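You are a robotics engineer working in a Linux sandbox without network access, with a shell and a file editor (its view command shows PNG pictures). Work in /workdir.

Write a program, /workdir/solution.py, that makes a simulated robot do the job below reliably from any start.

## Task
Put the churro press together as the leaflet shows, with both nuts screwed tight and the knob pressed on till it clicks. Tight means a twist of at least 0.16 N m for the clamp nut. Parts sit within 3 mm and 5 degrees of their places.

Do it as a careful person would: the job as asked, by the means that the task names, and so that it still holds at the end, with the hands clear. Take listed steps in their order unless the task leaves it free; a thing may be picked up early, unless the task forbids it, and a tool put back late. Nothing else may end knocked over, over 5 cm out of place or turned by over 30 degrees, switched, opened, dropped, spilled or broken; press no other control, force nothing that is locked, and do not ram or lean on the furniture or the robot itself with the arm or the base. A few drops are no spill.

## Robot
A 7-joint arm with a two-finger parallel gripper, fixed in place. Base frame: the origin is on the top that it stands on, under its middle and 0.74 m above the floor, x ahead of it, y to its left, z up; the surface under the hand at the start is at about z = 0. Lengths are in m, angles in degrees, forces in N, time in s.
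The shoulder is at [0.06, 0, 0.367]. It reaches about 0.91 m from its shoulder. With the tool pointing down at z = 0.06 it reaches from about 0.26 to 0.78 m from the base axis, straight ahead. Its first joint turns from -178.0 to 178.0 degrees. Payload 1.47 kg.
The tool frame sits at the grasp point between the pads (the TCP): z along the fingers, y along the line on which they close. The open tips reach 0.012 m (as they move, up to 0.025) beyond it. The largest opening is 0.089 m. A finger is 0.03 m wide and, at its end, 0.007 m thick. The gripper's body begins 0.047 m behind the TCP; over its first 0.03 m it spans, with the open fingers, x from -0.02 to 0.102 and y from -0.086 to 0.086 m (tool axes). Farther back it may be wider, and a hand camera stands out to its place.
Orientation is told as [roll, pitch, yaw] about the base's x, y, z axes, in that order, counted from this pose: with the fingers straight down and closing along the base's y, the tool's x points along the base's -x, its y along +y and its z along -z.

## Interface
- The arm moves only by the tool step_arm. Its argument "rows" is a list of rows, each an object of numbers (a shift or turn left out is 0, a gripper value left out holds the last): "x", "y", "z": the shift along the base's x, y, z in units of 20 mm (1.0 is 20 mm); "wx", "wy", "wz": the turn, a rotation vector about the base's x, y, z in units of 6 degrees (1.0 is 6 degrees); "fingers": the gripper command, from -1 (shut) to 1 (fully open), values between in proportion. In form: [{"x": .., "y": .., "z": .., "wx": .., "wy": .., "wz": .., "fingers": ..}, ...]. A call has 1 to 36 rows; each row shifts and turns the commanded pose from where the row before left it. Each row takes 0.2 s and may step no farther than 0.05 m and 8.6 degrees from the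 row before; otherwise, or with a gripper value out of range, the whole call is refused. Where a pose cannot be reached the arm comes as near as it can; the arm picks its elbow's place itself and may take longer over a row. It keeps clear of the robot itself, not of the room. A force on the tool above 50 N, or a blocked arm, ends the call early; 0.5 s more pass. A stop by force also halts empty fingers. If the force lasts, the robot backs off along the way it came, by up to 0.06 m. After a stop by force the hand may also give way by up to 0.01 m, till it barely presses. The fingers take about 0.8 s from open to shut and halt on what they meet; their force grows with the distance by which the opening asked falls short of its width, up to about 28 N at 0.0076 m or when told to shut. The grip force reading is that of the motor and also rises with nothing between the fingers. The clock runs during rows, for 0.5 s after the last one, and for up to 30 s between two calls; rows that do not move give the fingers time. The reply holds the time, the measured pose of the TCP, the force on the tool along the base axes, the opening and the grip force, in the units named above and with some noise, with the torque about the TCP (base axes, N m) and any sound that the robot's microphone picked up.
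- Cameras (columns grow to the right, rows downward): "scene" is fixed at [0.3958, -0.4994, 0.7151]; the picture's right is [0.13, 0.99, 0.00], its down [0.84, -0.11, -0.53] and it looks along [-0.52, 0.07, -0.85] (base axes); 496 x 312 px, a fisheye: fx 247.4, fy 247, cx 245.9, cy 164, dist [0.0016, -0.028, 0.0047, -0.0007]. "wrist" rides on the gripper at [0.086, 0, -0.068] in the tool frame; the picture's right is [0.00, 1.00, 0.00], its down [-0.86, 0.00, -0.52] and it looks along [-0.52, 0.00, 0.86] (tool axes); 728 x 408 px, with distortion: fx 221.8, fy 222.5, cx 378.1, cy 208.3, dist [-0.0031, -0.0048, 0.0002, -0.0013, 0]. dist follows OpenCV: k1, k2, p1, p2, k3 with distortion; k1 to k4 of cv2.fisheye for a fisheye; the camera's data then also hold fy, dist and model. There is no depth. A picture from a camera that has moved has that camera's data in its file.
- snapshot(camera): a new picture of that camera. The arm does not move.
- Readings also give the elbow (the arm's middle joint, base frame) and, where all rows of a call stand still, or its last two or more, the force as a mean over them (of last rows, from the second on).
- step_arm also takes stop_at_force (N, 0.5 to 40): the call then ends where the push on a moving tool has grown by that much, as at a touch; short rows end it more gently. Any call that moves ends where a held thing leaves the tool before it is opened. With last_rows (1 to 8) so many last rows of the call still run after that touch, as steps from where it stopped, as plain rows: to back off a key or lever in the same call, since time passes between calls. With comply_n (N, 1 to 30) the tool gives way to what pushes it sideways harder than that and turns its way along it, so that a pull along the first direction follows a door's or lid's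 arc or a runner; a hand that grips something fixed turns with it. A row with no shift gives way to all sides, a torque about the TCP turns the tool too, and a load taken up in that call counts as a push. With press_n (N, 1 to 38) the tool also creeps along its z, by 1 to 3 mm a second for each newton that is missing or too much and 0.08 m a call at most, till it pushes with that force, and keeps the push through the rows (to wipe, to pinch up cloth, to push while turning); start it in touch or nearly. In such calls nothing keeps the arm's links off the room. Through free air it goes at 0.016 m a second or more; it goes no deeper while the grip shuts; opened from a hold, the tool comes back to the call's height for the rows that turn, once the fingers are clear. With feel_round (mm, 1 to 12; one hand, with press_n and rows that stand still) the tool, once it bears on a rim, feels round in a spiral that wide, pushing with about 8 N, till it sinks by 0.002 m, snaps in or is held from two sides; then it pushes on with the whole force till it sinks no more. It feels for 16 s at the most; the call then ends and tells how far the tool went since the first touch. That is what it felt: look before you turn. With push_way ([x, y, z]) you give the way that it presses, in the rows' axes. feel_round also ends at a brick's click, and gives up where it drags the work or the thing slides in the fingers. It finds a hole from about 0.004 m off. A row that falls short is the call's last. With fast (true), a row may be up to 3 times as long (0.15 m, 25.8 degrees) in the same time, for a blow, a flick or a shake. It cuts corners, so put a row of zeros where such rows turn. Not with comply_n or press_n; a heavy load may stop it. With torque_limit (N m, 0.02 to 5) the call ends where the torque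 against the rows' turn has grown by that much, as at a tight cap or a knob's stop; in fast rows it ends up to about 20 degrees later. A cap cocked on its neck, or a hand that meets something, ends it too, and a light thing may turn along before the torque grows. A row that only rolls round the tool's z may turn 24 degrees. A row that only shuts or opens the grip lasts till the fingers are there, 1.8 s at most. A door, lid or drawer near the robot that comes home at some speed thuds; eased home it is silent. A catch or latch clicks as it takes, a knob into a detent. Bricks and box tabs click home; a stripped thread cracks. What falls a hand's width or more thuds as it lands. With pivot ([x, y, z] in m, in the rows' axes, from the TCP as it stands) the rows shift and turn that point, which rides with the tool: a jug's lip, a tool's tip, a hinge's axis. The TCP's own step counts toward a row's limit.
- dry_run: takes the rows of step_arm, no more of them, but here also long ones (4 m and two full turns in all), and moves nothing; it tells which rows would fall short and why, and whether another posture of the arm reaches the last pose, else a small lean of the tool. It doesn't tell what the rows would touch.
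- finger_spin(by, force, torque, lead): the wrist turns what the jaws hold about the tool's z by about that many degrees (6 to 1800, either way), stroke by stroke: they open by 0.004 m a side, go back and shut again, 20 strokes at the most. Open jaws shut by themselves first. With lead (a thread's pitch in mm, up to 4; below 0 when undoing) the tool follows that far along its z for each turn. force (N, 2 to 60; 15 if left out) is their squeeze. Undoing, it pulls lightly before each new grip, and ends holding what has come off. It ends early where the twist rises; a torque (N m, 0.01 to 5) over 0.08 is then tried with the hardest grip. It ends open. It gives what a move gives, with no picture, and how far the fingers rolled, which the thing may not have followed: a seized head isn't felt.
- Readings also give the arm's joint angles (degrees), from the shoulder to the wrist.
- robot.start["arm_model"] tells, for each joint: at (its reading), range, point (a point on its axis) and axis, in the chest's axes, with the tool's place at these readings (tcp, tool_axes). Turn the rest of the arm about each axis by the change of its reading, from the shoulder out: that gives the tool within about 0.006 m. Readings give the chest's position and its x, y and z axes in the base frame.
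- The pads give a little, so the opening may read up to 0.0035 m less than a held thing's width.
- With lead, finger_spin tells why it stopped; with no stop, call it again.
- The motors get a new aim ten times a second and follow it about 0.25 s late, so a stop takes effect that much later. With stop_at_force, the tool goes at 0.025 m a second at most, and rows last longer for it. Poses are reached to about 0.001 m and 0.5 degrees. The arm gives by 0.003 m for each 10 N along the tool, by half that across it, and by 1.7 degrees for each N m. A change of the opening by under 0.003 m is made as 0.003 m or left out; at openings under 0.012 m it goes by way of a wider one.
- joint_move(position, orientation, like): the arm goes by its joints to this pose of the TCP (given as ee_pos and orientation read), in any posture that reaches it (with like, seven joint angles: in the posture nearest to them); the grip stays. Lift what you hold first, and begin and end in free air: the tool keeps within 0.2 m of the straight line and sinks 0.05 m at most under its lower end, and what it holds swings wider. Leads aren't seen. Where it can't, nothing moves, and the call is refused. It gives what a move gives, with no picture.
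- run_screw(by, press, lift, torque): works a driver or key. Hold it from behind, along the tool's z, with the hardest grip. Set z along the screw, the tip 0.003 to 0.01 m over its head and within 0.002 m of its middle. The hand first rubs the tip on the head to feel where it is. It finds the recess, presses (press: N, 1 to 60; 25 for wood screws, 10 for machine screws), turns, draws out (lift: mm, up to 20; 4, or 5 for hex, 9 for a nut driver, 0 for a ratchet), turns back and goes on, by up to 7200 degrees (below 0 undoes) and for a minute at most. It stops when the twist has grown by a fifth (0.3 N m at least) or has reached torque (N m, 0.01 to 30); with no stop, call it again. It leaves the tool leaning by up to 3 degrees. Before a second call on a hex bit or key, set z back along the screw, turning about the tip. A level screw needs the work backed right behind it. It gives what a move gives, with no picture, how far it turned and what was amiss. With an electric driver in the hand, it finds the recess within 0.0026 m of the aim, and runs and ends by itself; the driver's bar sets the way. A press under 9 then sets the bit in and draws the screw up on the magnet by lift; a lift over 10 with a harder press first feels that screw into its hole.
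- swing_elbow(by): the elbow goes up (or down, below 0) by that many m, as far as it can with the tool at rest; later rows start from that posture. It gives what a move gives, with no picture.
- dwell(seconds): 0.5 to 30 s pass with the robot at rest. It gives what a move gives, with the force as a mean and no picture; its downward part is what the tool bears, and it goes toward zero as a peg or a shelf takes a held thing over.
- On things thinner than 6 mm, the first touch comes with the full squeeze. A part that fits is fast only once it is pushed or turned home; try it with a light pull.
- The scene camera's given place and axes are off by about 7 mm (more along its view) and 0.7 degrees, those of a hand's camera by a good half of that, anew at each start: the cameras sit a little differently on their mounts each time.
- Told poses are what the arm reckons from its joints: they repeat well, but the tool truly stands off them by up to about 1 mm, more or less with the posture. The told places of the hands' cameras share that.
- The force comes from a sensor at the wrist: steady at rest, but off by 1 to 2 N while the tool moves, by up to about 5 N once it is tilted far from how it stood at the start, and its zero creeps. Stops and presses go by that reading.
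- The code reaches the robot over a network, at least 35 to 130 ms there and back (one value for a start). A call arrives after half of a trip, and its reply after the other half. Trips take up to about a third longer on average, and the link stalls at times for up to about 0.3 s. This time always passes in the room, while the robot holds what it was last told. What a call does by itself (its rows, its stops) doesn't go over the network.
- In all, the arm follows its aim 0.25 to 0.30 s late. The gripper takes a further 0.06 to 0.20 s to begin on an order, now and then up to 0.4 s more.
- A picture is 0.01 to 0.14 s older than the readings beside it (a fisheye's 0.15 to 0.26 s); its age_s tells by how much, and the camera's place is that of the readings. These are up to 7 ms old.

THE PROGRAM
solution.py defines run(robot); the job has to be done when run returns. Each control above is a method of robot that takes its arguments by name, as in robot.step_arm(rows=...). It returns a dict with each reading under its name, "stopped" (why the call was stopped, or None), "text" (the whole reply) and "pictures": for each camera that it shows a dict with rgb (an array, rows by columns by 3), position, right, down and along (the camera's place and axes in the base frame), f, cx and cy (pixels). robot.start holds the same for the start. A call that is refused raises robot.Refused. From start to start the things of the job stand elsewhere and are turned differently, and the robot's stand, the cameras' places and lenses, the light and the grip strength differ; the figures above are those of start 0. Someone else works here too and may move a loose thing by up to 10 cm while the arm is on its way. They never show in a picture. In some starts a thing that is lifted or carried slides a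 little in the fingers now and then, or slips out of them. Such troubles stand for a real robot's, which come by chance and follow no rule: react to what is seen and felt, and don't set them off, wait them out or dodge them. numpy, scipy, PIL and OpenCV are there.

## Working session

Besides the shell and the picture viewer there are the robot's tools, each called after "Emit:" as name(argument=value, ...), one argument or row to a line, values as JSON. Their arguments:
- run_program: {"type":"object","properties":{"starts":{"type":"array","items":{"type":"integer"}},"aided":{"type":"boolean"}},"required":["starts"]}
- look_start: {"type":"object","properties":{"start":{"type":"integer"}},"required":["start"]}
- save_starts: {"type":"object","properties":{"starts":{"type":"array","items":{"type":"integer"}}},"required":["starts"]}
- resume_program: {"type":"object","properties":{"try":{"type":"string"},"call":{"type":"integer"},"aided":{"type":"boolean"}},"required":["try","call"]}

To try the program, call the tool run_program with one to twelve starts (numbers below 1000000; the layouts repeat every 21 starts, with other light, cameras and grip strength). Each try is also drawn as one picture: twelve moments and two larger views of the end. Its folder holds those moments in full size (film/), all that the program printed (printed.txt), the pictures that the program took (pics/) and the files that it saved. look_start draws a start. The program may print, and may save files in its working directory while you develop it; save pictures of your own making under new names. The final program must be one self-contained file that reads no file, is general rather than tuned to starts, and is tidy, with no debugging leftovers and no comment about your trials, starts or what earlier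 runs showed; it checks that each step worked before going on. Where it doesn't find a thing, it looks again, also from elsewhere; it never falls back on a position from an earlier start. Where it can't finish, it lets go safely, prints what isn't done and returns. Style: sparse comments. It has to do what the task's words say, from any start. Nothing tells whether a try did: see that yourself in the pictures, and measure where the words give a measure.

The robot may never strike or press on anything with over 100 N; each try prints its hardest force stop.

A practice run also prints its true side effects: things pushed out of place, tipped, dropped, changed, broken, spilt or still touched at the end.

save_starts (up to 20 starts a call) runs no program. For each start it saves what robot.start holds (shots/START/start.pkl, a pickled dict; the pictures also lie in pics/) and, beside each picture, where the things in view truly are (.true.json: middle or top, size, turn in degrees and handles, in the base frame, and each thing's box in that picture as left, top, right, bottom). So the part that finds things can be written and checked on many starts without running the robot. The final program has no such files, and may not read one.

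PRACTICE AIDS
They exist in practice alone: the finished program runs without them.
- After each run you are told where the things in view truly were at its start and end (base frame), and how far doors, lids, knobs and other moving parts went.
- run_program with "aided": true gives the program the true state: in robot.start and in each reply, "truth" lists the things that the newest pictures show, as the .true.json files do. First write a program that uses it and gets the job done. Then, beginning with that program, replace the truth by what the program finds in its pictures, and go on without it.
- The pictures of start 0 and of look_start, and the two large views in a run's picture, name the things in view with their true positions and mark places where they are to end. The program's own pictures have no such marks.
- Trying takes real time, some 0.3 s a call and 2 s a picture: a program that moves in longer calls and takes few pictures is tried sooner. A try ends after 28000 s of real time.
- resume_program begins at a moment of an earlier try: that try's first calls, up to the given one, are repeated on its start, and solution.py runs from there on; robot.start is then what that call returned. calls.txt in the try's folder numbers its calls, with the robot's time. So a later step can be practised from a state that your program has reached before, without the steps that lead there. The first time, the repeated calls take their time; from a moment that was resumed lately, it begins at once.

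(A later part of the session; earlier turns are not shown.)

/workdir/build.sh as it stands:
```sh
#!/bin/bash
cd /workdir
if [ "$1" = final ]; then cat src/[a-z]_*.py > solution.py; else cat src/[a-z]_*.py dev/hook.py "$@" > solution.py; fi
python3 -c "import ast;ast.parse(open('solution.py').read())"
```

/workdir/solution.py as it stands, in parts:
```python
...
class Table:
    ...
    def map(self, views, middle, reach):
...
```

```bash
cd /workdir && cat src/e_table.py src/f_plan.py
```

```text
# ---------------------------------------------------------------- what lies where

LOOSE = ['pan', 'bar', 'plate', 'holder', 'nozzle', 'knob', 'ring', 'collar', 'barrel', 'plunger',
         'first nut', 'second nut']
LEAFLET_DEPTH, LEAFLET_TOP, LEAFLET_LEAN = 0.193, 0.265, 0.15
IN_REST, ON_STAND = 0.004, 0.011  # how high the nozzle hangs in its rest, and a part lies on or against the stand
SURE = {'barrel': 0.2, 'rest': 0.12}  # thin rims give low scores
MOUNT_CORNERS = np.array([[x, y, z] for x in (-0.14, 0.14) for y in (-0.13, 0.21) for z in (0.07, 0.1)])


def sure(name):
    return SURE.get(name, 0.42)


def columns_of(name, pose):
    if name == 'leaflet':
        return [column(pose, (0.217, (LEAFLET_DEPTH - back) / 2), LEAFLET_TOP * min(1, (back + 0.02) / LEAFLET_LEAN),
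                       at=(0, (LEAFLET_DEPTH + back) / 2)) for back in np.arange(0, LEAFLET_LEAN, 0.02)]
    if upright(pose):
        return [column(pose, solid.half, pose[2, 3] + solid.top, solid.corner, (solid.at, 0))
                for solid in sorted(shape(name).solids, reverse=True)]
    level = flat(0, 0, yaw_of(pose))
    hulls = [apply(inverse(level) @ pose, hull) for hull in shape(name).hulls]
    return [column(level, np.ptp(hull[:, :2], axis=0) / 2, hull[:, 2].max(), at=hull[:, :2].mean(axis=0))
            for hull in hulls]


def all_columns(things, but=None):
    return [one for name, pose in things.items() if name != but for one in columns_of(name, pose)]


def near(pose, reach):
    return lambda points: np.linalg.norm(points - pose[:2, 3], axis=-1) < reach


def turned_like(name, pose, other):
    """The same place of an upright part, turned as nearly like the other pose as its shape allows."""
    turn = wrap(2 * (yaw_of(pose) - yaw_of(other))) / 2 * shape(name).long
    return flat(*pose[:2, 3], yaw_of(other) + turn, other[2, 3] * upright(other))


class Table:
    """The table top, the wall behind it and the things that stand on it."""

    def __init__(self):
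        self.top = None
        self.wall = []
        self.things = {}
        self.fitted = {}
        self.false_leads = []

    def obstacles(self, but=None):
        return self.wall + all_columns({**self.things, **self.fitted}, but)

    def on_stand(self, name, pose):
        base = columns_of('stand', self.things['stand'])[0]
        return outside(apply(pose, shape(name).points)[:, :2], base).min() < -0.004

    def map(self, views, middle, reach):
        blind = [MOUNT_CORNERS]
        if 'leaflet' in self.things:
            corners = [[x, y, z] for x in (-0.215, 0.215)
                       for y, z in ((-0.004, 0), (LEAFLET_DEPTH, 0), (LEAFLET_LEAN, LEAFLET_TOP + 0.008))]
            blind.append(apply(self.things['leaflet'], corners))
        blind += [apply(pose, hull) for name, pose in self.fitted.items() for hull in shape(name).hulls]
        return Map(views, middle, reach, blind)

    def doubt(self, name):
        """Counts a vain try at the part's spot; after three the spot is ruled out."""
        self.false_leads.append((name, frame(shape(name).middle(self.things[name]))))

    def room_for(self, name, also_on=None):
        """Tells for points whether the part's middle could be there."""
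        def allowed(points):
            free = outside(points, self.top) < -0.01
            for other, pose in self.things.items():
                if other not in (name, also_on) and {name, other} != {'rest', 'nozzle'}:
                    free &= outside(points, columns_of(other, pose)[0]) > 0.6 * shape(name).half[1]
            for foot in (pillar(flat(0, 0), 0.125, 0), column(flat(0, 0.04), (0.12, 0.15), 0)):
                free &= outside(points, foot) > 0.01
            return free & (sum(near(spot, 0.03)(points) for other, spot in self.false_leads if other == name) < 3)
        return allowed

    def find_room(self, views):
        whole = Map(views, (0.45, 0), 0.95)
        share, seen = whole.layer('wood', 0)
        wood = cv2.morphologyEx(np.uint8(share > 0.55), cv2.MORPH_OPEN, np.ones((11, 11)))
        _, labels, stats, _ = cv2.connectedComponentsWithStats(wood)
        if len(stats) < 2:
            raise Failed('the table is not in view')
        points = whole.grid[labels == 1 + stats[1:, cv2.CC_STAT_AREA].argmax()]
        middle, size, degrees = cv2.minAreaRect(np.float32(points))
        top = flat(*middle, np.radians(degrees))
        self.top = column(top, np.array(size) / 2, 0)

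        # The leaflet leans at one side of the table, with the wall behind it.
        pale = whole.layer('pale', 0)[0] * (outside(whole.grid, self.top) < -0.02)
        patch = cv2.blur(np.float32(pale), (61, 61))
        spot = apply(inverse(top), [*whole.grid[np.unravel_index(patch.argmax(), patch.shape)], 0])
        across = int(size[1] < size[0])
        back = top @ flat(0, 0, across * np.pi / 2 + (spot[across] < 0) * np.pi) @ flat(size[across] / 2, 0, -np.pi / 2)
        self.wall = [column(back, (2, 0.5), 2, at=(0, 0.495))]
        along = np.linspace(-0.206, 0.206, 41)
        probes = np.array([[x, y, 0] for y in (0.008, -0.008) for x in along]
                          + [[x, 0.006, 0] for x in np.r_[0.215:0.28:0.01, -0.215:-0.28:-0.01]])
        signs = np.r_[np.ones(41), -np.ones(len(probes) - 41)]
        covered = (0.5 - share) * seen.clip(0, 1)
        spot_x = apply(inverse(back) @ top, spot)[0]
        choices = [back @ flat(spot_x + x, y - LEAFLET_DEPTH, turn) for x in np.arange(-0.26, 0.26, 0.005)
                   for y in np.arange(-0.06, 0.03, 0.005) for turn in np.radians(np.arange(-4, 4.1, 2))]
        cells = (np.array([apply(pose, probes)[:, :2] for pose in choices]) - whole.corner) / CELL
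        self.things['leaflet'] = choices[(sample(covered, cells) @ signs).argmax()]

    def find(self, views, names, middle=(0.42, 0), reach=0.85):
        """Looks for these things afresh; gives the names of those that it did not find."""
        area, missing = self.map(views, middle, reach), []
        for name in names:
            self.things.pop(name, None)
        for name in names:
            score, pose = area.find(name, self.room_for(name))
            if score > sure(name):
                self.things[name] = pose
            else:
                missing.append(name)
        return missing

    def toppled(self, views, name, spot):
        """How well the part matches at the spot, and its pose if it lies toppled there."""
        part, allowed = shape(name), self.room_for(name, 'stand')
        area, close = self.map(views, spot, 0.045 + part.height), near(frame(spot), 0.03 + part.height / 2)
        for lift in (0.0, ON_STAND):
            score, pose = area.study(name, lambda at: close(at) & allowed(at), lift)
            if not self.on_stand(name, pose):
                break
        return score, None if upright(pose) or score < 0.52 else pose

    def find_again(self, views, name, middle=(0.42, 0), reach=0.85):
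        """Looks for a part that has moved and may have toppled; True if it is found."""
        missing = self.find(views, [name], middle, reach)
        if len(shape(name).tilts) > 1 and (missing or shape(name).height > 0.1):
            area, results = self.map(views, middle, reach), []
            patches = area.layer(shape(name).flank, 0.015)[0] * self.room_for(name, 'stand')(area.grid)
            patches = cv2.GaussianBlur(patches, (0, 0), 0.6 * shape(name).half[0] / CELL)
            while len(results) < 5 and patches.max() > 0.3:
                spot = area.grid[np.unravel_index(patches.argmax(), patches.shape)]
                patches[near(frame(spot), 0.06)(area.grid)] = 0
                results.append(self.toppled(views, name, spot))
            pose = max(results, key=lambda result: result[0], default=(0, None))[1]
            if pose is not None:
                self.things[name] = pose
        if name not in self.things:
            area = self.map(views, self.things['stand'][:2, 3], 0.3)
            score, pose = area.find(name, self.room_for(name, 'stand'), ON_STAND)
            if score > 0.8 * sure(name) and self.on_stand(name, pose):
                self.things[name] = pose
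        return name in self.things

    def refresh(self, views):
        """Follows the upright loose things that these views show."""
        for name in LOOSE:
            pose = self.things.get(name)
            if pose is None or not upright(pose) or self.on_stand(name, pose):
                continue
            if min(gap(view.hand, pose) for view in views) > 0.3:
                continue
            area = self.map(views, pose[:2, 3], 0.14 + shape(name).half[0])
            if area.covers(name, pose) > 0.85:
                here, there = area.find(name, near(pose, 0.012)), area.find(name, self.room_for(name))
                score, found = there if there[0] > here[0] + 0.2 else here
                if score > 1.2 * sure(name):
                    self.things[name] = turned_like(name, found, pose)

    def locate_upright(self, view, name):
        part, pose = shape(name), self.things[name]
        pose = pose if upright(pose) else flat(*part.middle(pose)[:2], yaw_of(pose))
        score, found = self.map([view], pose[:2, 3], 0.04 + part.half[0]).find(name, near(pose, 0.02))
        if score < sure(name):
            return None, 0.0
        fits = []
        for guess in (pose, turned_like(name, found, pose)):
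            guess = best_placed(view, part.edges, around(guess, 0.008))
            if name == 'nozzle':
                lifted = fit([view], part.edges, guess, [0.005, 0.005, 0.005, 0, 0, 0], reaches=(4, 3, 2))[0]
                guess = flat(*lifted[:2, 3], heading(pose), IN_REST * (lifted[2, 3] > IN_REST / 2))
            fits.append(fit([view], part.edges, guess, [0.005, 0.005, 0, 0, 0, 0.06 * part.long], reaches=(4, 3, 2, 1.5)))
        return max(fits, key=lambda result: result[1])

    def locate(self, views, name):
        """The exact pose of a thing from close by, or None if it is not about where it was."""
        part, before = shape(name), self.things[name]
        pose, share = self.locate_upright(views[-1], name)
        if share < (0.65 if upright(before) and name != 'knob' else 0.88) and len(part.tilts) > 1:
            lying = self.toppled(views, name, part.middle(before)[:2])[1]
            if lying is not None:
                return lying @ flat(0, 0, yaw_of(lying) - yaw_of(before)) if tilt_of(lying) > 3 else lying
        if share < 0.35:
            return None
        if name == 'pan' and contrast(views[-1], PAN_MOUTH, pose) < 3.5:
            return part.resting(pose[:2, 3], yaw_of(pose), np.pi)
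        return pose

    def gripped(self, view, name, grasp):
        """The pose of a part that the fingers have closed on and centred; None for a long one not seen there."""
        closing = grasp.hand[:3, 1]
        pose = shifted(self.things[name], closing * (closing @ (view.hand[:3, 3] - grasp.hand[:3, 3])))
        if not upright(pose):
            return pose
        found, share = fit([view], shape(name).edges, pose, [0.0004, 0.002, 0.0015, 0, 0, 0.03 * shape(name).long],
                           flat(*pose[:2, 3], yaw_of(grasp.hand)), reaches=(4, 3, 2, 1.5))
        return found if share > 0.3 else None if shape(name).long else pose

# ---------------------------------------------------------------- choosing grips and ways

Grip = namedtuple('Grip', 'at facing width tip spare fits')  # fits: good for putting the part in
Grasp = namedtuple('Grasp', 'hand grip direct')
TIPS = {'holder': 0.025, 'nozzle': 0.025, 'ring': 0.002, 'barrel': 0.083, 'plunger': 0.126, 'nut': 0.003,
        'collar': 0.002, 'knob': 0.014}
WAISTS = {'pan': 0.009, 'holder': 0.031, 'nozzle': 0.033, 'barrel': 0.07, 'plunger': 0.06, 'nut': 0.0075,
          'collar': 0.006, 'knob': 0.022}
LEANS = (0, 10, 20, 30, 38, 46, 54)
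HEIGHTS = (0.1, 0.16, 0.22, 0.28, 0.33, 0.38, 0.43, 0.48)
ENDS, ALL_ROUND = np.radians([0, 180]), np.radians(np.arange(0, 360, 15))


def width_of(name):
    return 2 * ROD_RADIUS if name == 'plunger' else 2 * shape(name).half[1]


def grips(name, facings=ALL_ROUND):
    if name == 'pan':
        return ([Grip((0, y), a, 0.003, 0.007, 0.018, True) for y in (-0.0265, 0.0265) for a in ENDS]
                + [Grip((x, 0), a + np.pi / 2, 0.003, 0.006, 0.018, False) for x in (-0.0435, 0.0435) for a in ENDS]
                + [Grip((x, 0), a, 0.056, 0.003, 0.012, False) for x in (-0.02, 0, 0.02) for a in ENDS])
    along = np.linspace(-0.07, 0.07, 7)
    if name == 'plate':
        return ([Grip((0, y), a, 0.0083, 0.002, 0.016, True) for y in (-0.0228, 0.0228) for a in ENDS]
                + [Grip((x, 0), a, 0.054, 0.002, 0.011, False) for x in along for a in ENDS])
    if name == 'bar':
        return [Grip((x, 0), a, 0.036, 0.002, 0.012, abs(x) < 0.001) for x in along for a in ENDS]
    return [Grip((0, 0), a, width_of(name), TIPS[kind(name)], 0.012, True) for a in facings]


def grips_as_it_lies(name, pose):
    """A level frame, and in it the grips. A toppled part is taken at its waist."""
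    radial = ALL_ROUND + to_polar(pose)[0] - yaw_of(pose)
    if upright(pose):
        return pose, grips(name, radial)
    x, y, z = apply(pose, UP * WAISTS[kind(name)])
    spots, facings = ((-0.028, 0.028), ENDS) if shape(name).long else ([0], radial if tilt_of(pose) > 3 else ENDS)
    spare = 0.012 if tilt_of(pose) > 3 else 0.018
    ground = BASE_TOP * (apply(pose, shape(name).points)[:, 2].min() > ON_STAND / 2)
    return flat(x, y, yaw_of(pose), ground), [Grip((along, 0), a, width_of(name), z - ground - 0.009, spare, False)
                                              for along in spots for a in facings]


def hand_for(grip, lean=0.0, roll=0.0):
    """The tool pose in the grip's frame. A leaning finger takes the part with its lower corner."""
    axes = about_z(grip.facing) @ rotation([roll, 0, 0]) @ rotation([0, lean, 0]) @ DOWN
    aside = np.interp(abs(lean), [0, 0.26, 0.79], [0, 0.008, 0.013])
    low = (0.015 - aside) * abs(np.sin(lean)) + (grip.width / 2 + 0.012) * abs(np.sin(roll))
    height = max(grip.tip, 0.002 + low)
    tip = np.array([*grip.at, height]) - np.sign(lean) * aside * axes[:, 0]
    return frame(tip - tip_reach(grip.width) * axes[:, 2], axes)


def backed(hand, by=0.06):
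    return hand @ frame([0, 0, -by])


def lowest_of(spheres):
    return (spheres[:, 2] - spheres[:, 3]).min()


def room(hand, opening, obstacles, also=(), load=None):
    """By how much the arm stands clear of the obstacles, beyond a margin; also is only for the hand's body."""
    arm = posture(hand)
    if arm is None or abs(arm.joints[6]) > 162:
        return -1.0
    fingers, body = placed(hand, finger_spheres(round(opening, 3))), placed(hand, HAND_SPHERES)
    gaps = [clearance(fingers, obstacles) - 0.002, clearance(body, obstacles + list(also)) - 0.006,
            clearance(arm.spheres, obstacles + MOUNT[:1]) - 0.008, clearance(np.vstack([fingers, body]), MOUNT) - 0.012,
            lowest_of(body) - 0.006, lowest_of(arm.spheres) - 0.015]
    if load is not None:
        gaps.append(clearance(placed(hand, load), obstacles + MOUNT) - 0.002)
    return min(gaps)


def folded(hand):
    """Whether the pose is so near the base that the elbow is at its stop, or a leaning hand cannot back off."""
    if hand[2, 2] > -0.85:
        back = posture(backed(hand))
        if back is None or clearance(back.spheres[1:5], MOUNT) < 0.045:
            return True
    return posture(hand).joints[3] > 177


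def wrung(hand):
    """Whether a hand that leans sideways passes a straight wrist on its way up, where the elbow strays."""
    plans = (posture(raised(hand, up)) for up in np.arange(0, 0.3 - hand[2, 3], 0.03))
    return abs(to_polar(hand)[4]) > 0.05 and any(plan is None or abs(plan.joints[5]) < 12 for plan in plans)


def discomfort(hand, margin, roll=0):
    return (0.015 - min(margin, 0.015)) / 0.005 + 10 * (margin < 0) + ((posture(hand).joints[6] - roll) / 150) ** 2


def settings(name, pose, hand, opening):
    """Tool poses, turned about the closing line, that set the part down; the more upright, the earlier."""
    held, found = inverse(hand) @ pose, []
    for angle in [0] if upright(pose) else np.radians(np.arange(-120, 121, 4)):
        axes = rotation(hand[:3, 1] * angle) @ hand[:3, :3]
        if upright(frame([0], axes) @ held):
            axes = rotation(swing(axes @ held[:3, 2], UP)) @ axes
        turned = frame([0], axes)
        foot = apply(turned @ held, shape(name).points)[:, 2].min()
        fall = max(0, foot - lowest_of(placed(turned, finger_spheres(round(opening, 3)))),
                   foot + 0.008 - lowest_of(placed(turned, HAND_SPHERES)))
        wrist = fall - foot - WRIST_BACK * axes[2, 2] - WRIST_ASIDE * np.hypot(*axes[:2, 2])
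        if wrist > 0.075 and fall < 0.012:
            found.append((tilt_of(turned @ held) / 0.1 + fall / 0.004, raised(turned, fall - foot)))
    return sorted(found, key=lambda item: item[0])


def grasps(name, pose, obstacles):
    """The ways to take a part that lies at the pose, the best first."""
    found, itself = [], columns_of(name, pose)
    level, choices = grips_as_it_lies(name, pose)
    rolls = (0, 6, 11) if shape(name).long and upright(pose) else (0,)
    for effort, lean, roll in sorted((lean / 12 + roll / 2, lean, roll) for lean in LEANS for roll in rolls):
        if found and min(cost for cost, _ in found) < 4 + effort:
            break
        for grip, a, b in product(choices, {lean, -lean}, {roll, -roll}):
            if grip.width * roll > 0.41:
                continue
            hand, opening = level @ hand_for(grip, *np.radians([a, b])), grip.width + grip.spare
            margin = room(hand, opening, obstacles, itself)
            if margin > -0.006 and not folded(hand):
                margin = min(margin, room(backed(hand), opening, obstacles))
                direct = grip.fits and not effort
                outcomes = [(0, hand)] if upright(pose) else settings(name, pose, hand, grip.width)
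                if margin > -0.006 and outcomes:
                    detour = 0 if direct else 4 + effort + abs(grip.at[0]) / 0.04 + 2 * outcomes[0][0]
                    found.append((discomfort(hand, margin) + detour + 12 * wrung(hand), Grasp(hand, grip, direct)))
    return [grasp for _, grasp in sorted(found, key=lambda item: item[0])]


def way_into_open(name, pose, table):
    """The level shift that takes a part farthest from other things without its running into one."""
    body, obstacles = placed(pose, shape(name).spheres), table.obstacles(but=name) + MOUNT
    least = [min(clearance(body, [one]), 0.004) - 0.002 for one in obstacles]

    def merit(shift):
        track = np.vstack([body + [*shift * s, 0] for s in (0.25, 0.5, 0.75, 1)])
        squeeze = min(0, *(clearance(track, [one]) - limit for one, limit in zip(obstacles, least)))
        end = body + [*shift, 0]
        space = min(clearance(end, obstacles), -outside(end[:, :2], table.top).max() - 0.04, 0.05)
        return space + 5 * squeeze - np.linalg.norm(shift) / 10

    return max((about_z(angle) @ [length, 0, 0] for angle in ALL_ROUND for length in (0.05, 0.08, 0.11)), key=merit)


def pressings(name, pose, shift, obstacles):
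    """Poses with the shut fingertips on top of a part, from which the hand can drag it; the best first."""
    part, found = shape(name), []
    spots = np.array([-0.7, -0.4, 0.4, 0.7] if part.long else [0]) * part.half[0]
    level, top = flat(*part.middle(pose)[:2], yaw_of(pose)), apply(pose, part.points)[:, 2].max()
    for x, facing, lean in product(spots, ALL_ROUND, {sign * lean for lean in LEANS for sign in (1, -1)}):
        hand = level @ hand_for(Grip((x, 0), facing, 0, top, 0, False), np.radians(lean))
        margin = room(hand, 0, obstacles)
        if margin > -0.003 and not folded(hand):
            margin = min(margin, *(room(other, 0, obstacles) for other in (backed(hand), shifted(hand, shift))))
            if margin > -0.003:
                found.append((discomfort(hand, margin) + abs(lean) / 12 + abs(x) / 0.04 + 12 * wrung(hand), hand))
    return [hand for _, hand in sorted(found, key=lambda item: item[0])]


def crossing_room(hand, opening, obstacles, load):
    spheres = [HAND_SPHERES, finger_spheres(round(opening, 3))] + ([] if load is None else [load])
    spheres, arm = placed(hand, np.vstack(spheres)), posture(hand)
    if arm is None:
        return -1.0
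    return min(clearance(spheres, obstacles + MOUNT), clearance(arm.spheres, obstacles), lowest_of(spheres) - 0.025)


def way(start, end, opening, obstacles, load=None, lowest=0.0):
    """The lowest route on which arm and load stay well clear, else the clearest; None if none is clear."""
    best, steep = (-0.004, None), max(start[2, 2], end[2, 2]) > -0.55
    for inside, erect in ((1.0, steep), (1.0, True), (0.45, True), (0.33, True)):
        for height in HEIGHTS:
            if height > max(end[2, 3] - 0.05, lowest):
                legs = route(start, end, height, inside, erect)
                margin = min([crossing_room(pose, opening, obstacles, load) for pose in legs[1]] + [1])
                if margin > 0.02:
                    return legs
                if margin > best[0] + 0.002:
                    best = margin, legs
    return best[1]


def kept_low(start, across, opening, obstacles, load):
    """The same crossing, but rising only where it must."""
    def at(pose, height):
        return raised(pose, min(height - pose[2, 3], 0))

    def clear(pose):
        return crossing_room(pose, opening, obstacles, load) > 0.025 and not folded(pose)

    poses, height, track = [], start[2, 3], [raised(start, HEIGHTS[-1])] + across
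    for here, ahead in zip(track, across):
        before = height
        while height < ahead[2, 3] and not (clear(at(here, height)) and clear(at(ahead, height))):
            height += 0.03
        if height > before:
            foot = poses[-1] if poses else start
            top = raised(foot, min(height, ahead[2, 3]) - foot[2, 3])
            if posture(top) is None:
                return None
            poses += [foot] + between(foot, top, 0.04) + [top]
        poses.append(at(ahead, height))
    return poses + between(poses[-1], across[-1], 0.04)


def way_out(hand, opening, load, table):
    """The shortest level shift after which the load can rise past the robot's mount and the press."""
    obstacles, overhead = table.obstacles(), MOUNT + all_columns(table.fitted)
    choices = [(0.0, np.zeros(3))]
    for length, angle in product(np.arange(0, 0.1, 0.01), np.radians(np.arange(0, 360, 20))):
        shift = about_z(angle) @ [length, 0, 0]
        if clearance(placed(raised(shifted(hand, shift), 0.05), load), overhead) > 0.008:
            margin = min(room(shifted(hand, shift * s), opening, obstacles, load=load) for s in (0.5, 1))
            if not length or margin > 0:
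                return shift
            choices.append((1 + margin, shift))
    return max(choices, key=lambda choice: choice[0])[1]


def resting_places(name, held, setting, start, opening, table):
    """Free spots near the start for the setting, from which the part can be taken again from above."""
    part, obstacles = shape(name), table.obstacles(but=name)
    setting = shifted(setting, -part.middle(setting @ held)[:2])
    leaning = setting[2, 2] > -0.97
    pointing = np.arctan2(setting[1, 2], setting[0, 2]) if leaning else to_polar(start)[0]
    spots = [from_polar(a, r, 0) for a in np.radians(np.arange(-100, 101, 5)) for r in np.arange(0.28, 0.68, 0.03)]
    spots.sort(key=lambda spot: gap(spot, start))
    for space, spot in product((0.06, 0.025), spots):
        if outside(spot[:2, 3], table.top) > -0.06 - space:
            continue
        for turn in [0] if setting[2, 2] > -0.7 else np.radians([0, 20, -20, 40, -40, 70, -70]):
            hand = flat(*spot[:2, 3], to_polar(spot)[0] - pointing + turn) @ setting
            body = placed(hand @ held, part.spheres)
            if outside(body[:, :2], table.top).max() > -0.07 or clearance(body, obstacles + MOUNT) < space:
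                continue
            place = flat(*spot[:2, 3], yaw_of(hand @ held))
            again = (place @ hand_for(grip) for grip in grips(name) if grip.fits)
            if (all(room(pose, opening, obstacles) > min(0.01, lowest_of(placed(pose, HAND_SPHERES)) - 0.0065)
                    for pose in (hand, backed(hand), raised(hand, 0.06)))
                    and not (folded(hand) or wrung(hand))
                    and any(room(other, opening, obstacles) > 0.012 for other in again)):
                yield hand
                break
```

```bash
cd /workdir && ./build.sh final && python3 - <<'E'
import ast,re,collections
s=open('solution.py').read()
t=ast.parse(s)
defs=set()
for n in ast.walk(t):
    if isinstance(n,(ast.FunctionDef,ast.ClassDef)): defs.add(n.name)
for n in t.body:
    if isinstance(n,ast.Assign):
        for x in ast.walk(n):
            if isinstance(x,ast.Name) and isinstance(x.ctx,ast.Store): defs.add(x.id)
    if isinstance(n,(ast.Import,ast.ImportFrom)):
        for a in n.names: defs.add(a.asname or a.name)
words=collections.Counter(re.findall(r'\w+',s))
print('unused:',[d for d in defs if words[d]<2])
# unused locals/args
for f in ast.walk(t):
    if isinstance(f,ast.FunctionDef):
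        st={x.id for x in ast.walk(f) if isinstance(x,ast.Name) and isinstance(x.ctx,ast.Store)}|{a.arg for a in f.args.args}
        ld={x.id for x in ast.walk(f) if isinstance(x,ast.Name) and isinstance(x.ctx,ast.Load)}
        u=st-ld-{'_','self'}
        if u: print(f.name,u)
print(max(map(len,s.splitlines())), len(s.splitlines()))
print([w for w in ('open(','truth','pickle','import os','start0') if w in s])
E
grep -n 'print(' solution.py; cp -r src /tmp/src_043
```

```text
unused: ['run']
123 1868
['open(']
1835:                    print(f'The {step.name} was felt to go in and lies nowhere else, but is not seen at its place.')
1865:        print('The churro press is put together.')
1867:        print(f'Stopped: {failure}. Not fitted: {", ".join(step.name for step in steps)}.')
```

```bash
cd /workdir && grep -n 'open(' solution.py
```

```text
1155:def way_into_open(name, pose, table):
1421:        shift = way_into_open(name, pose, table)
```

Emit:
run_program(
  starts=[225,226,227,228,229,230,231,232,233,234],
)

```text
start 225: the program ran to its end; ended at 1312 s after 548 calls; force stops 0; side effects: none; picture: runs/043_start225/film.png
truly, at the start (base frame, m): press stand middle [0.222, -0.116, 0.122], turned -105.0 degrees; drip pan middle [0.269, 0.072, 0.009], turned -90.0 degrees; bridge plate middle [0.166, 0.156, 0.006], turned -98.0 degrees; nozzle holder middle [0.388, 0.171, 0.022], turned 1.0 degrees; star nozzle middle [0.439, -0.191, 0.019], turned -157.0 degrees; seal ring middle [0.344, 0.334, 0.004], turned -100.0 degrees; dough barrel middle [0.431, -0.322, 0.055], turned -157.0 degrees; dough plunger middle [0.235, -0.571, 0.076], turned 127.0 degrees; guide bar middle [0.162, -0.357, 0.007], turned -105.0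 degrees; stop collar middle [0.355, -0.45, 0.006], turned -6.0 degrees; clamp nut middle [0.273, 0.295, 0.008], turned -117.0 degrees; clamp nut middle [0.096, -0.227, 0.008], turned -171.0 degrees; palm knob middle [0.298, -0.322, 0.017], turned 136.0 degrees; churro press leaflet middle [0.542, 0.09, 0.133], turned -90.0 degrees; nozzle rest middle [0.355, 0.09, 0.016], turned 90.0 degrees
truly, at the end (base frame, m): press stand middle [0.222, -0.116, 0.122], turned -105.0 degrees; drip pan middle [0.222, -0.116, 0.024], turned -104.0 degrees; bridge plate middle [0.222, -0.116, 0.081], turned 75.0 degrees; nozzle holder middle [0.223, -0.117, 0.095], turned -103.0 degrees; dough barrel middle [0.223, -0.116, 0.163], turned -157.0 degrees; guide bar middle [0.221, -0.117, 0.225], turned -105.0 degrees; stop collar middle [0.222, -0.116, 0.238], turned 14.0 degrees; clamp nut middle [0.202, -0.191, 0.24], turned -142.0 degrees; clamp nut middle [0.241, -0.041, 0.24], turned -8.0 degrees; palm knob middle [0.222, -0.116, 0.265], turned 157.0 degrees
The churro press is put together.

start 226: the program ran to its end; ended at 1165 s after 529 calls; force stops 0; side effects: none; picture: runs/043_start226/film.png
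truly, at the start (base frame, m): press stand middle [0.321, -0.305, 0.122], turned -156.0 degrees; drip pan middle [0.318, -0.129, 0.009], turned 144.0 degrees; bridge plate middle [0.188, -0.041, 0.006], turned -111.0 degrees; nozzle holder middle [0.31, 0.077, 0.022], turned -169.0 degrees; star nozzle middle [0.323, -0.022, 0.019], turned -20.0 degrees; seal ring middle [0.399, 0.093, 0.004], turned -40.0 degrees; dough barrel middle [0.513, -0.357, 0.055], turned -176.0 degrees; dough plunger middle [0.501, -0.568, 0.076], turned 59.0 degrees; guide bar middle [0.042, -0.342, 0.007], turned 33.0 degrees; stop collar middle [0.445, -0.457, 0.006], turned 112.0 degrees; clamp nut middle [0.245, 0.209, 0.008], turned -94.0 degrees; clamp nut middle [0.347, -0.483, 0.008], turned 61.0 degrees; palm knob middle [0.279, -0.474, 0.017], turned 105.0 degrees; churro press leaflet middle [0.572, 0.008, 0.133], turned -91.0 degrees; nozzle rest middle [0.405, -0.06, 0.016], turned 90.0 degrees
truly, at the end (base frame, m): press stand middle [0.321, -0.305, 0.122], turned -156.0 degrees; drip pan middle [0.322, -0.304, 0.024], turned -158.0 degrees; bridge plate middle [0.32, -0.305, 0.081], turned 24.0 degrees; nozzle holder middle [0.321, -0.305, 0.095], turned 139.0 degrees; dough barrel middle [0.32, -0.305, 0.163], turned -178.0 degrees; dough plunger middle [0.32, -0.305, 0.184], turned 56.0 degrees; guide bar middle [0.32, -0.305, 0.225], turned -156.0 degrees; stop collar middle [0.32, -0.305, 0.238], turned 109.0 degrees; clamp nut middle [0.392, -0.274, 0.24], turned -106.0 degrees; clamp nut middle [0.25, -0.336, 0.24], turned 124.0 degrees; palm knob middle [0.32, -0.305, 0.265], turned 118.0 degrees
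The churro press is put together.

start 227: the program ran to its end; ended at 1115 s after 495 calls; force stops 0; side effects: none; picture: runs/043_start227/film.png
truly, at the start (base frame, m): press stand middle [0.504, -0.14, 0.122], turned 134.0 degrees; drip pan middle [0.343, -0.034, 0.009], turned -20.0 degrees; bridge plate middle [0.31, -0.154, 0.006], turned -48.0 degrees; nozzle holder middle [0.354, 0.119, 0.022], turned -119.0 degrees; star nozzle middle [0.662, -0.043, 0.019], turned -125.0 degrees; seal ring middle [0.419, 0.173, 0.004], turned 140.0 degrees; dough barrel middle [0.634, -0.287, 0.055], turned 150.0 degrees; dough plunger middle [0.806, -0.033, 0.076], turned -1.0 degrees; guide bar middle [0.56, -0.492, 0.007], turned 112.0 degrees; stop collar middle [0.703, -0.325, 0.006], turned 92.0 degrees; clamp nut middle [0.257, 0.087, 0.008], turned 109.0 degrees; clamp nut middle [0.567, -0.339, 0.008], turned 107.0 degrees; palm knob middle [0.585, -0.009, 0.017], turned 116.0 degrees; nozzle rest middle [0.47, 0.103, 0.016], turned 135.0 degrees
truly, at the end (base frame, m): press stand middle [0.504, -0.14, 0.122], turned 134.0 degrees; drip pan middle [0.506, -0.14, 0.024], turned -46.0 degrees; bridge plate middle [0.505, -0.14, 0.081], turned -46.0 degrees; nozzle holder middle [0.505, -0.139, 0.095], turned -155.0 degrees; dough barrel middle [0.505, -0.14, 0.163], turned 160.0 degrees; guide bar middle [0.505, -0.14, 0.225], turned 134.0 degrees; stop collar middle [0.505, -0.139, 0.238], turned 99.0 degrees; clamp nut middle [0.45, -0.084, 0.24], turned 147.0 degrees; clamp nut middle [0.558, -0.196, 0.24], turned -163.0 degrees; palm knob middle [0.505, -0.139, 0.265], turned 100.0 degrees
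The churro press is put together.

start 228: the program ran to its end; ended at 1206 s after 571 calls; force stops 0; side effects: none; picture: runs/043_start228/film.png
truly, at the start (base frame, m): press stand middle [0.539, -0.092, 0.122], turned 49.0 degrees; drip pan middle [0.298, 0.221, 0.009], turned 131.0 degrees; bridge plate middle [0.21, 0.042, 0.006], turned -32.0 degrees; nozzle holder middle [0.26, 0.336, 0.022], turned -102.0 degrees; star nozzle middle [0.38, -0.037, 0.019], turned -143.0 degrees; seal ring middle [0.371, 0.084, 0.004], turned -174.0 degrees; dough barrel middle [0.69, -0.186, 0.055], turned -31.0 degrees; dough plunger middle [0.832, -0.073, 0.076], turned 17.0 degrees; guide bar middle [0.57, -0.312, 0.007], turned 32.0 degrees; stop collar middle [0.745, -0.048, 0.006], turned 168.0 degrees; clamp nut middle [0.079, 0.261, 0.008], turned 172.0 degrees; clamp nut middle [0.426, -0.285, 0.008], turned 140.0 degrees; palm knob middle [0.629, -0.4, 0.017], turned 147.0 degrees
truly, at the end (base frame, m): press stand middle [0.539, -0.092, 0.122], turned 49.0 degrees; drip pan middle [0.539, -0.091, 0.024], turned 49.0 degrees; bridge plate middle [0.539, -0.092, 0.081], turned -131.0 degrees; nozzle holder middle [0.54, -0.092, 0.095], turned 178.0 degrees; dough barrel middle [0.54, -0.092, 0.163], turned -26.0 degrees; dough plunger middle [0.54, -0.091, 0.184], turned 10.0 degrees; guide bar middle [0.539, -0.092, 0.225], turned 49.0 degrees; clamp nut middle [0.488, -0.152, 0.24], turned 16.0 degrees; clamp nut middle [0.59, -0.033, 0.24], turned -111.0 degrees; palm knob middle [0.54, -0.091, 0.265], turned 172.0 degrees
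The churro press is put together.

start 229: the program ran to its end; ended at 1320 s after 592 calls; force stops 0; side effects: none; picture: runs/043_start229/film.png
truly, at the start (base frame, m): press stand middle [0.341, -0.35, 0.122], turned -151.0 degrees; drip pan middle [0.334, -0.13, 0.009], turned -77.0 degrees; bridge plate middle [0.181, -0.105, 0.006], turned -97.0 degrees; nozzle holder middle [0.39, 0.127, 0.022], turned 176.0 degrees; star nozzle middle [0.431, -0.176, 0.023], turned -56.0 degrees; seal ring middle [0.437, -0.082, 0.004], turned -146.0 degrees; dough barrel middle [0.31, -0.508, 0.055], turned 101.0 degrees; dough plunger middle [0.148, -0.485, 0.076], turned 53.0 degrees; guide bar middle [0.133, -0.654, 0.007], turned 10.0 degrees; stop collar middle [0.373, -0.753, 0.006], turned 163.0 degrees; clamp nut middle [0.357, -0.007, 0.008], turned 3.0 degrees; clamp nut middle [0.46, -0.712, 0.008], turned 163.0 degrees; palm knob middle [0.232, -0.55, 0.017], turned -152.0 degrees; churro press leaflet middle [0.593, -0.089, 0.133], turned -91.0 degrees
truly, at the end (base frame, m): press stand middle [0.341, -0.349, 0.122], turned -151.0 degrees; drip pan middle [0.34, -0.349, 0.024], turned 29.0 degrees; bridge plate middle [0.34, -0.349, 0.081], turned 29.0 degrees; nozzle holder middle [0.341, -0.35, 0.095], turned 120.0 degrees; dough barrel middle [0.341, -0.351, 0.163], turned 178.0 degrees; dough plunger middle [0.341, -0.351, 0.184], turned 80.0 degrees; guide bar middle [0.341, -0.35, 0.225], turned -151.0 degrees; clamp nut middle [0.273, -0.387, 0.24], turned 18.0 degrees; clamp nut middle [0.409, -0.312, 0.24], turned -16.0 degrees; palm knob middle [0.341, -0.351, 0.265], turned -129.0 degrees; nozzle rest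 middle [0.431, -0.176, 0.016], turned 124.0 degrees
The churro press is put together.

start 230: the program ran to its end; ended at 1158 s after 509 calls; force stops 0; side effects: none; picture: runs/043_start230/film.png
truly, at the start (base frame, m): press stand middle [0.289, -0.179, 0.122], turned -86.0 degrees; drip pan middle [0.305, 0.025, 0.009], turned -66.0 degrees; bridge plate middle [0.173, 0.049, 0.006], turned -105.0 degrees; nozzle holder middle [0.171, 0.262, 0.022], turned 21.0 degrees; star nozzle middle [0.322, 0.17, 0.019], turned 127.0 degrees; seal ring middle [0.397, 0.261, 0.004], turned -83.0 degrees; dough barrel middle [0.447, -0.061, 0.055], turned 172.0 degrees; dough plunger middle [0.41, -0.206, 0.076], turned -163.0 degrees; guide bar middle [0.187, -0.518, 0.007], turned -81.0 degrees; stop collar middle [0.264, -0.385, 0.006], turned 46.0 degrees; clamp nut middle [0.409, 0.184, 0.008], turned 167.0 degrees; clamp nut middle [0.127, -0.258, 0.008], turned -3.0 degrees; palm knob middle [0.04, -0.293, 0.017], turned 15.0 degrees
truly, at the end (base frame, m): press stand middle [0.289, -0.179, 0.122], turned -86.0 degrees; drip pan middle [0.289, -0.18, 0.024], turned -86.0 degrees; bridge plate middle [0.289, -0.179, 0.081], turned -86.0 degrees; nozzle holder middle [0.289, -0.179, 0.095], turned -41.0 degrees; dough barrel middle [0.289, -0.179, 0.163], turned 170.0 degrees; guide bar middle [0.289, -0.18, 0.225], turned -86.0 degrees; stop collar middle [0.289, -0.18, 0.238], turned 68.0 degrees; clamp nut middle [0.284, -0.101, 0.24], turned 177.0 degrees; clamp nut middle [0.293, -0.257, 0.24], turned 96.0 degrees; palm knob middle [0.289, -0.179, 0.265], turned 69.0 degrees
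The churro press is put together.

start 231: the program ran to its end; ended at 1260 s after 581 calls; force stops 0; side effects: none; picture: runs/043_start231/film.png
truly, at the start (base frame, m): press stand middle [0.277, -0.367, 0.122], turned 69.0 degrees; drip pan middle [0.289, -0.157, 0.009], turned -82.0 degrees; bridge plate middle [0.19, -0.118, 0.006], turned -80.0 degrees; nozzle holder middle [0.315, -0.005, 0.022], turned 0.0 degrees; star nozzle middle [0.395, -0.058, 0.019], turned -44.0 degrees; seal ring middle [0.333, 0.091, 0.004], turned -134.0 degrees; dough barrel middle [0.0, -0.453, 0.055], turned -7.0 degrees; dough plunger middle [0.607, -0.525, 0.076], turned 150.0 degrees; guide bar middle [0.287, -0.542, 0.007], turned 0.0 degrees; stop collar middle [0.213, -0.631, 0.006], turned -161.0 degrees; clamp nut middle [0.173, 0.064, 0.008], turned -139.0 degrees; clamp nut middle [0.182, -0.694, 0.008], turned -103.0 degrees; palm knob middle [0.436, -0.705, 0.017], turned 167.0 degrees
truly, at the end (base frame, m): press stand middle [0.277, -0.367, 0.122], turned 69.0 degrees; drip pan middle [0.277, -0.368, 0.024], turned -111.0 degrees; bridge plate middle [0.277, -0.368, 0.081], turned -111.0 degrees; nozzle holder middle [0.278, -0.368, 0.095], turned -61.0 degrees; dough barrel middle [0.277, -0.367, 0.163], turned 32.0 degrees; dough plunger middle [0.277, -0.368, 0.184], turned 134.0 degrees; guide bar middle [0.277, -0.367, 0.225], turned -111.0 degrees; stop collar middle [0.277, -0.367, 0.238], turned -142.0 degrees; clamp nut middle [0.305, -0.294, 0.24], turned 136.0 degrees; clamp nut middle [0.25, -0.44, 0.24], turned -13.0 degrees; palm knob middle [0.277, -0.368, 0.265], turned 161.0 degrees
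The churro press is put together.

start 232: the program ran to its end; ended at 1222 s after 518 calls; force stops 0; side effects: none; picture: runs/043_start232/film.png
truly, at the start (base frame, m): press stand middle [0.408, 0.029, 0.122], turned -133.0 degrees; drip pan middle [0.614, 0.191, 0.009], turned -36.0 degrees; bridge plate middle [0.513, 0.293, 0.006], turned -120.0 degrees; nozzle holder middle [0.835, 0.238, 0.022], turned 62.0 degrees; star nozzle middle [0.585, 0.011, 0.019], turned 16.0 degrees; seal ring middle [0.712, 0.222, 0.004], turned 109.0 degrees; dough barrel middle [0.5, -0.144, 0.055], turned -133.0 degrees; dough plunger middle [0.465, -0.248, 0.076], turned 97.0 degrees; guide bar middle [0.181, -0.282, 0.007], turned 111.0 degrees; stop collar middle [0.481, -0.047, 0.006], turned -51.0 degrees; clamp nut middle [0.762, 0.366, 0.008], turned -61.0 degrees; clamp nut middle [0.227, -0.016, 0.008], turned 56.0 degrees; palm knob middle [0.317, -0.184, 0.017], turned -81.0 degrees; nozzle rest middle [0.668, 0.095, 0.016], turned 45.0 degrees
truly, at the end (base frame, m): press stand middle [0.408, 0.029, 0.122], turned -133.0 degrees; drip pan middle [0.407, 0.03, 0.024], turned 47.0 degrees; bridge plate middle [0.407, 0.029, 0.081], turned -133.0 degrees; nozzle holder middle [0.408, 0.029, 0.095], turned 48.0 degrees; dough barrel middle [0.409, 0.029, 0.163], turned -111.0 degrees; dough plunger middle [0.408, 0.029, 0.184], turned 136.0 degrees; guide bar middle [0.407, 0.03, 0.225], turned -132.0 degrees; stop collar middle [0.408, 0.03, 0.238], turned -68.0 degrees; clamp nut middle [0.461, 0.087, 0.24], turned 121.0 degrees; clamp nut middle [0.355, -0.028, 0.24], turned -40.0 degrees; palm knob middle [0.408, 0.029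, 0.265], turned -39.0 degrees
The churro press is put together.

start 233: the program ran to its end; ended at 1204 s after 547 calls; force stops 0; side effects: none; picture: runs/043_start233/film.png
truly, at the start (base frame, m): press stand middle [0.503, -0.044, 0.122], turned 138.0 degrees; drip pan middle [0.349, 0.115, 0.009], turned -53.0 degrees; bridge plate middle [0.232, -0.012, 0.006], turned -25.0 degrees; nozzle holder middle [0.189, 0.271, 0.022], turned -158.0 degrees; star nozzle middle [0.226, 0.353, 0.019], turned 34.0 degrees; seal ring middle [0.295, 0.227, 0.004], turned 31.0 degrees; dough barrel middle [0.578, -0.257, 0.055], turned 85.0 degrees; dough plunger middle [0.676, -0.152, 0.076], turned -47.0 degrees; guide bar middle [0.619, -0.345, 0.007], turned 55.0 degrees; stop collar middle [0.638, -0.001, 0.006], turned -109.0 degrees; clamp nut middle [0.315, 0.318, 0.008], turned 2.0 degrees; clamp nut middle [0.343, -0.237, 0.008], turned 35.0 degrees; palm knob middle [0.82, -0.299, 0.017], turned 112.0 degrees
truly, at the end (base frame, m): press stand middle [0.502, -0.044, 0.122], turned 138.0 degrees; drip pan middle [0.503, -0.045, 0.024], turned -42.0 degrees; bridge plate middle [0.504, -0.044, 0.081], turned -42.0 degrees; nozzle holder middle [0.504, -0.044, 0.095], turned 129.0 degrees; dough barrel middle [0.503, -0.044, 0.163], turned 108.0 degrees; guide bar middle [0.503, -0.044, 0.225], turned -42.0 degrees; stop collar middle [0.504, -0.044, 0.238], turned -116.0 degrees; clamp nut middle [0.445, 0.008, 0.24], turned -121.0 degrees; clamp nut middle [0.56, -0.097, 0.24], turned 125.0 degrees; palm knob middle [0.504, -0.044, 0.265], turned -159.0 degrees
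The churro press is put together.

start 234: the program ran to its end; ended at 1183 s after 525 calls; force stops 0; side effects: none; picture: runs/043_start234/film.png
truly, at the start (base frame, m): press stand middle [0.478, 0.041, 0.122], turned -139.0 degrees; drip pan middle [0.737, 0.147, 0.009], turned -158.0 degrees; bridge plate middle [0.489, 0.313, 0.006], turned -159.0 degrees; nozzle holder middle [0.623, 0.225, 0.022], turned 121.0 degrees; star nozzle middle [0.637, 0.405, 0.019], turned 22.0 degrees; seal ring middle [0.711, 0.36, 0.004], turned 74.0 degrees; dough barrel middle [0.538, -0.142, 0.055], turned -68.0 degrees; dough plunger middle [0.373, -0.122, 0.076], turned 28.0 degrees; guide bar middle [0.299, -0.216, 0.007], turned -42.0 degrees; stop collar middle [0.543, -0.234, 0.006], turned -150.0 degrees; clamp nut middle [0.565, -0.02, 0.008], turned 47.0 degrees; clamp nut middle [0.258, -0.022, 0.008], turned 31.0 degrees; palm knob middle [0.364, -0.376, 0.017], turned -111.0 degrees
truly, at the end (base frame, m): press stand middle [0.478, 0.041, 0.122], turned -139.0 degrees; drip pan middle [0.477, 0.042, 0.024], turned -139.0 degrees; bridge plate middle [0.477, 0.042, 0.081], turned -139.0 degrees; nozzle holder middle [0.478, 0.043, 0.095], turned 105.0 degrees; dough barrel middle [0.478, 0.042, 0.163], turned -31.0 degrees; guide bar middle [0.477, 0.042, 0.225], turned 41.0 degrees; stop collar middle [0.477, 0.042, 0.238], turned -135.0 degrees; clamp nut middle [0.419, -0.01, 0.24], turned -134.0 degrees; clamp nut middle [0.536, 0.093, 0.24], turned 122.0 degrees; palm knob middle [0.478, 0.042, 0.265], turned -55.0 degrees
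The churro press is put together.
```

```bash
cd /workdir && ls runs/043_start225 runs/043_start225/film | head -40; head -5 runs/043_start225/calls.txt | cut -c1-300; grep -c . runs/043_start225/calls.txt; grep -i 'spin' runs/043_start225/calls.txt | cut -c1-400 | head -20
```

```text
runs/043_start225:
calls.txt
film
film.png
pics
printed.txt
solution.py

runs/043_start225/film:
00_0s.png
01_36s.png
02_88s.png
03_128s.png
04_185s.png
05_257s.png
06_369s.png
07_511s.png
08_761s.png
09_912s.png
10_1154s.png
11_1312s.png
1 0.8 s step_arm
2 2.5 s step_arm
3 5.9 s joint_move
4 7.6 s step_arm
5 8.8 s joint_move
548
417 761.2 s finger_spin
420 815.7 s finger_spin
423 861.4 s finger_spin
426 911.8 s finger_spin
429 926.3 s finger_spin
471 1056.3 s finger_spin
474 1098.9 s finger_spin
477 1154.1 s finger_spin
480 1195.1 s finger_spin
483 1208.7 s finger_spin
```

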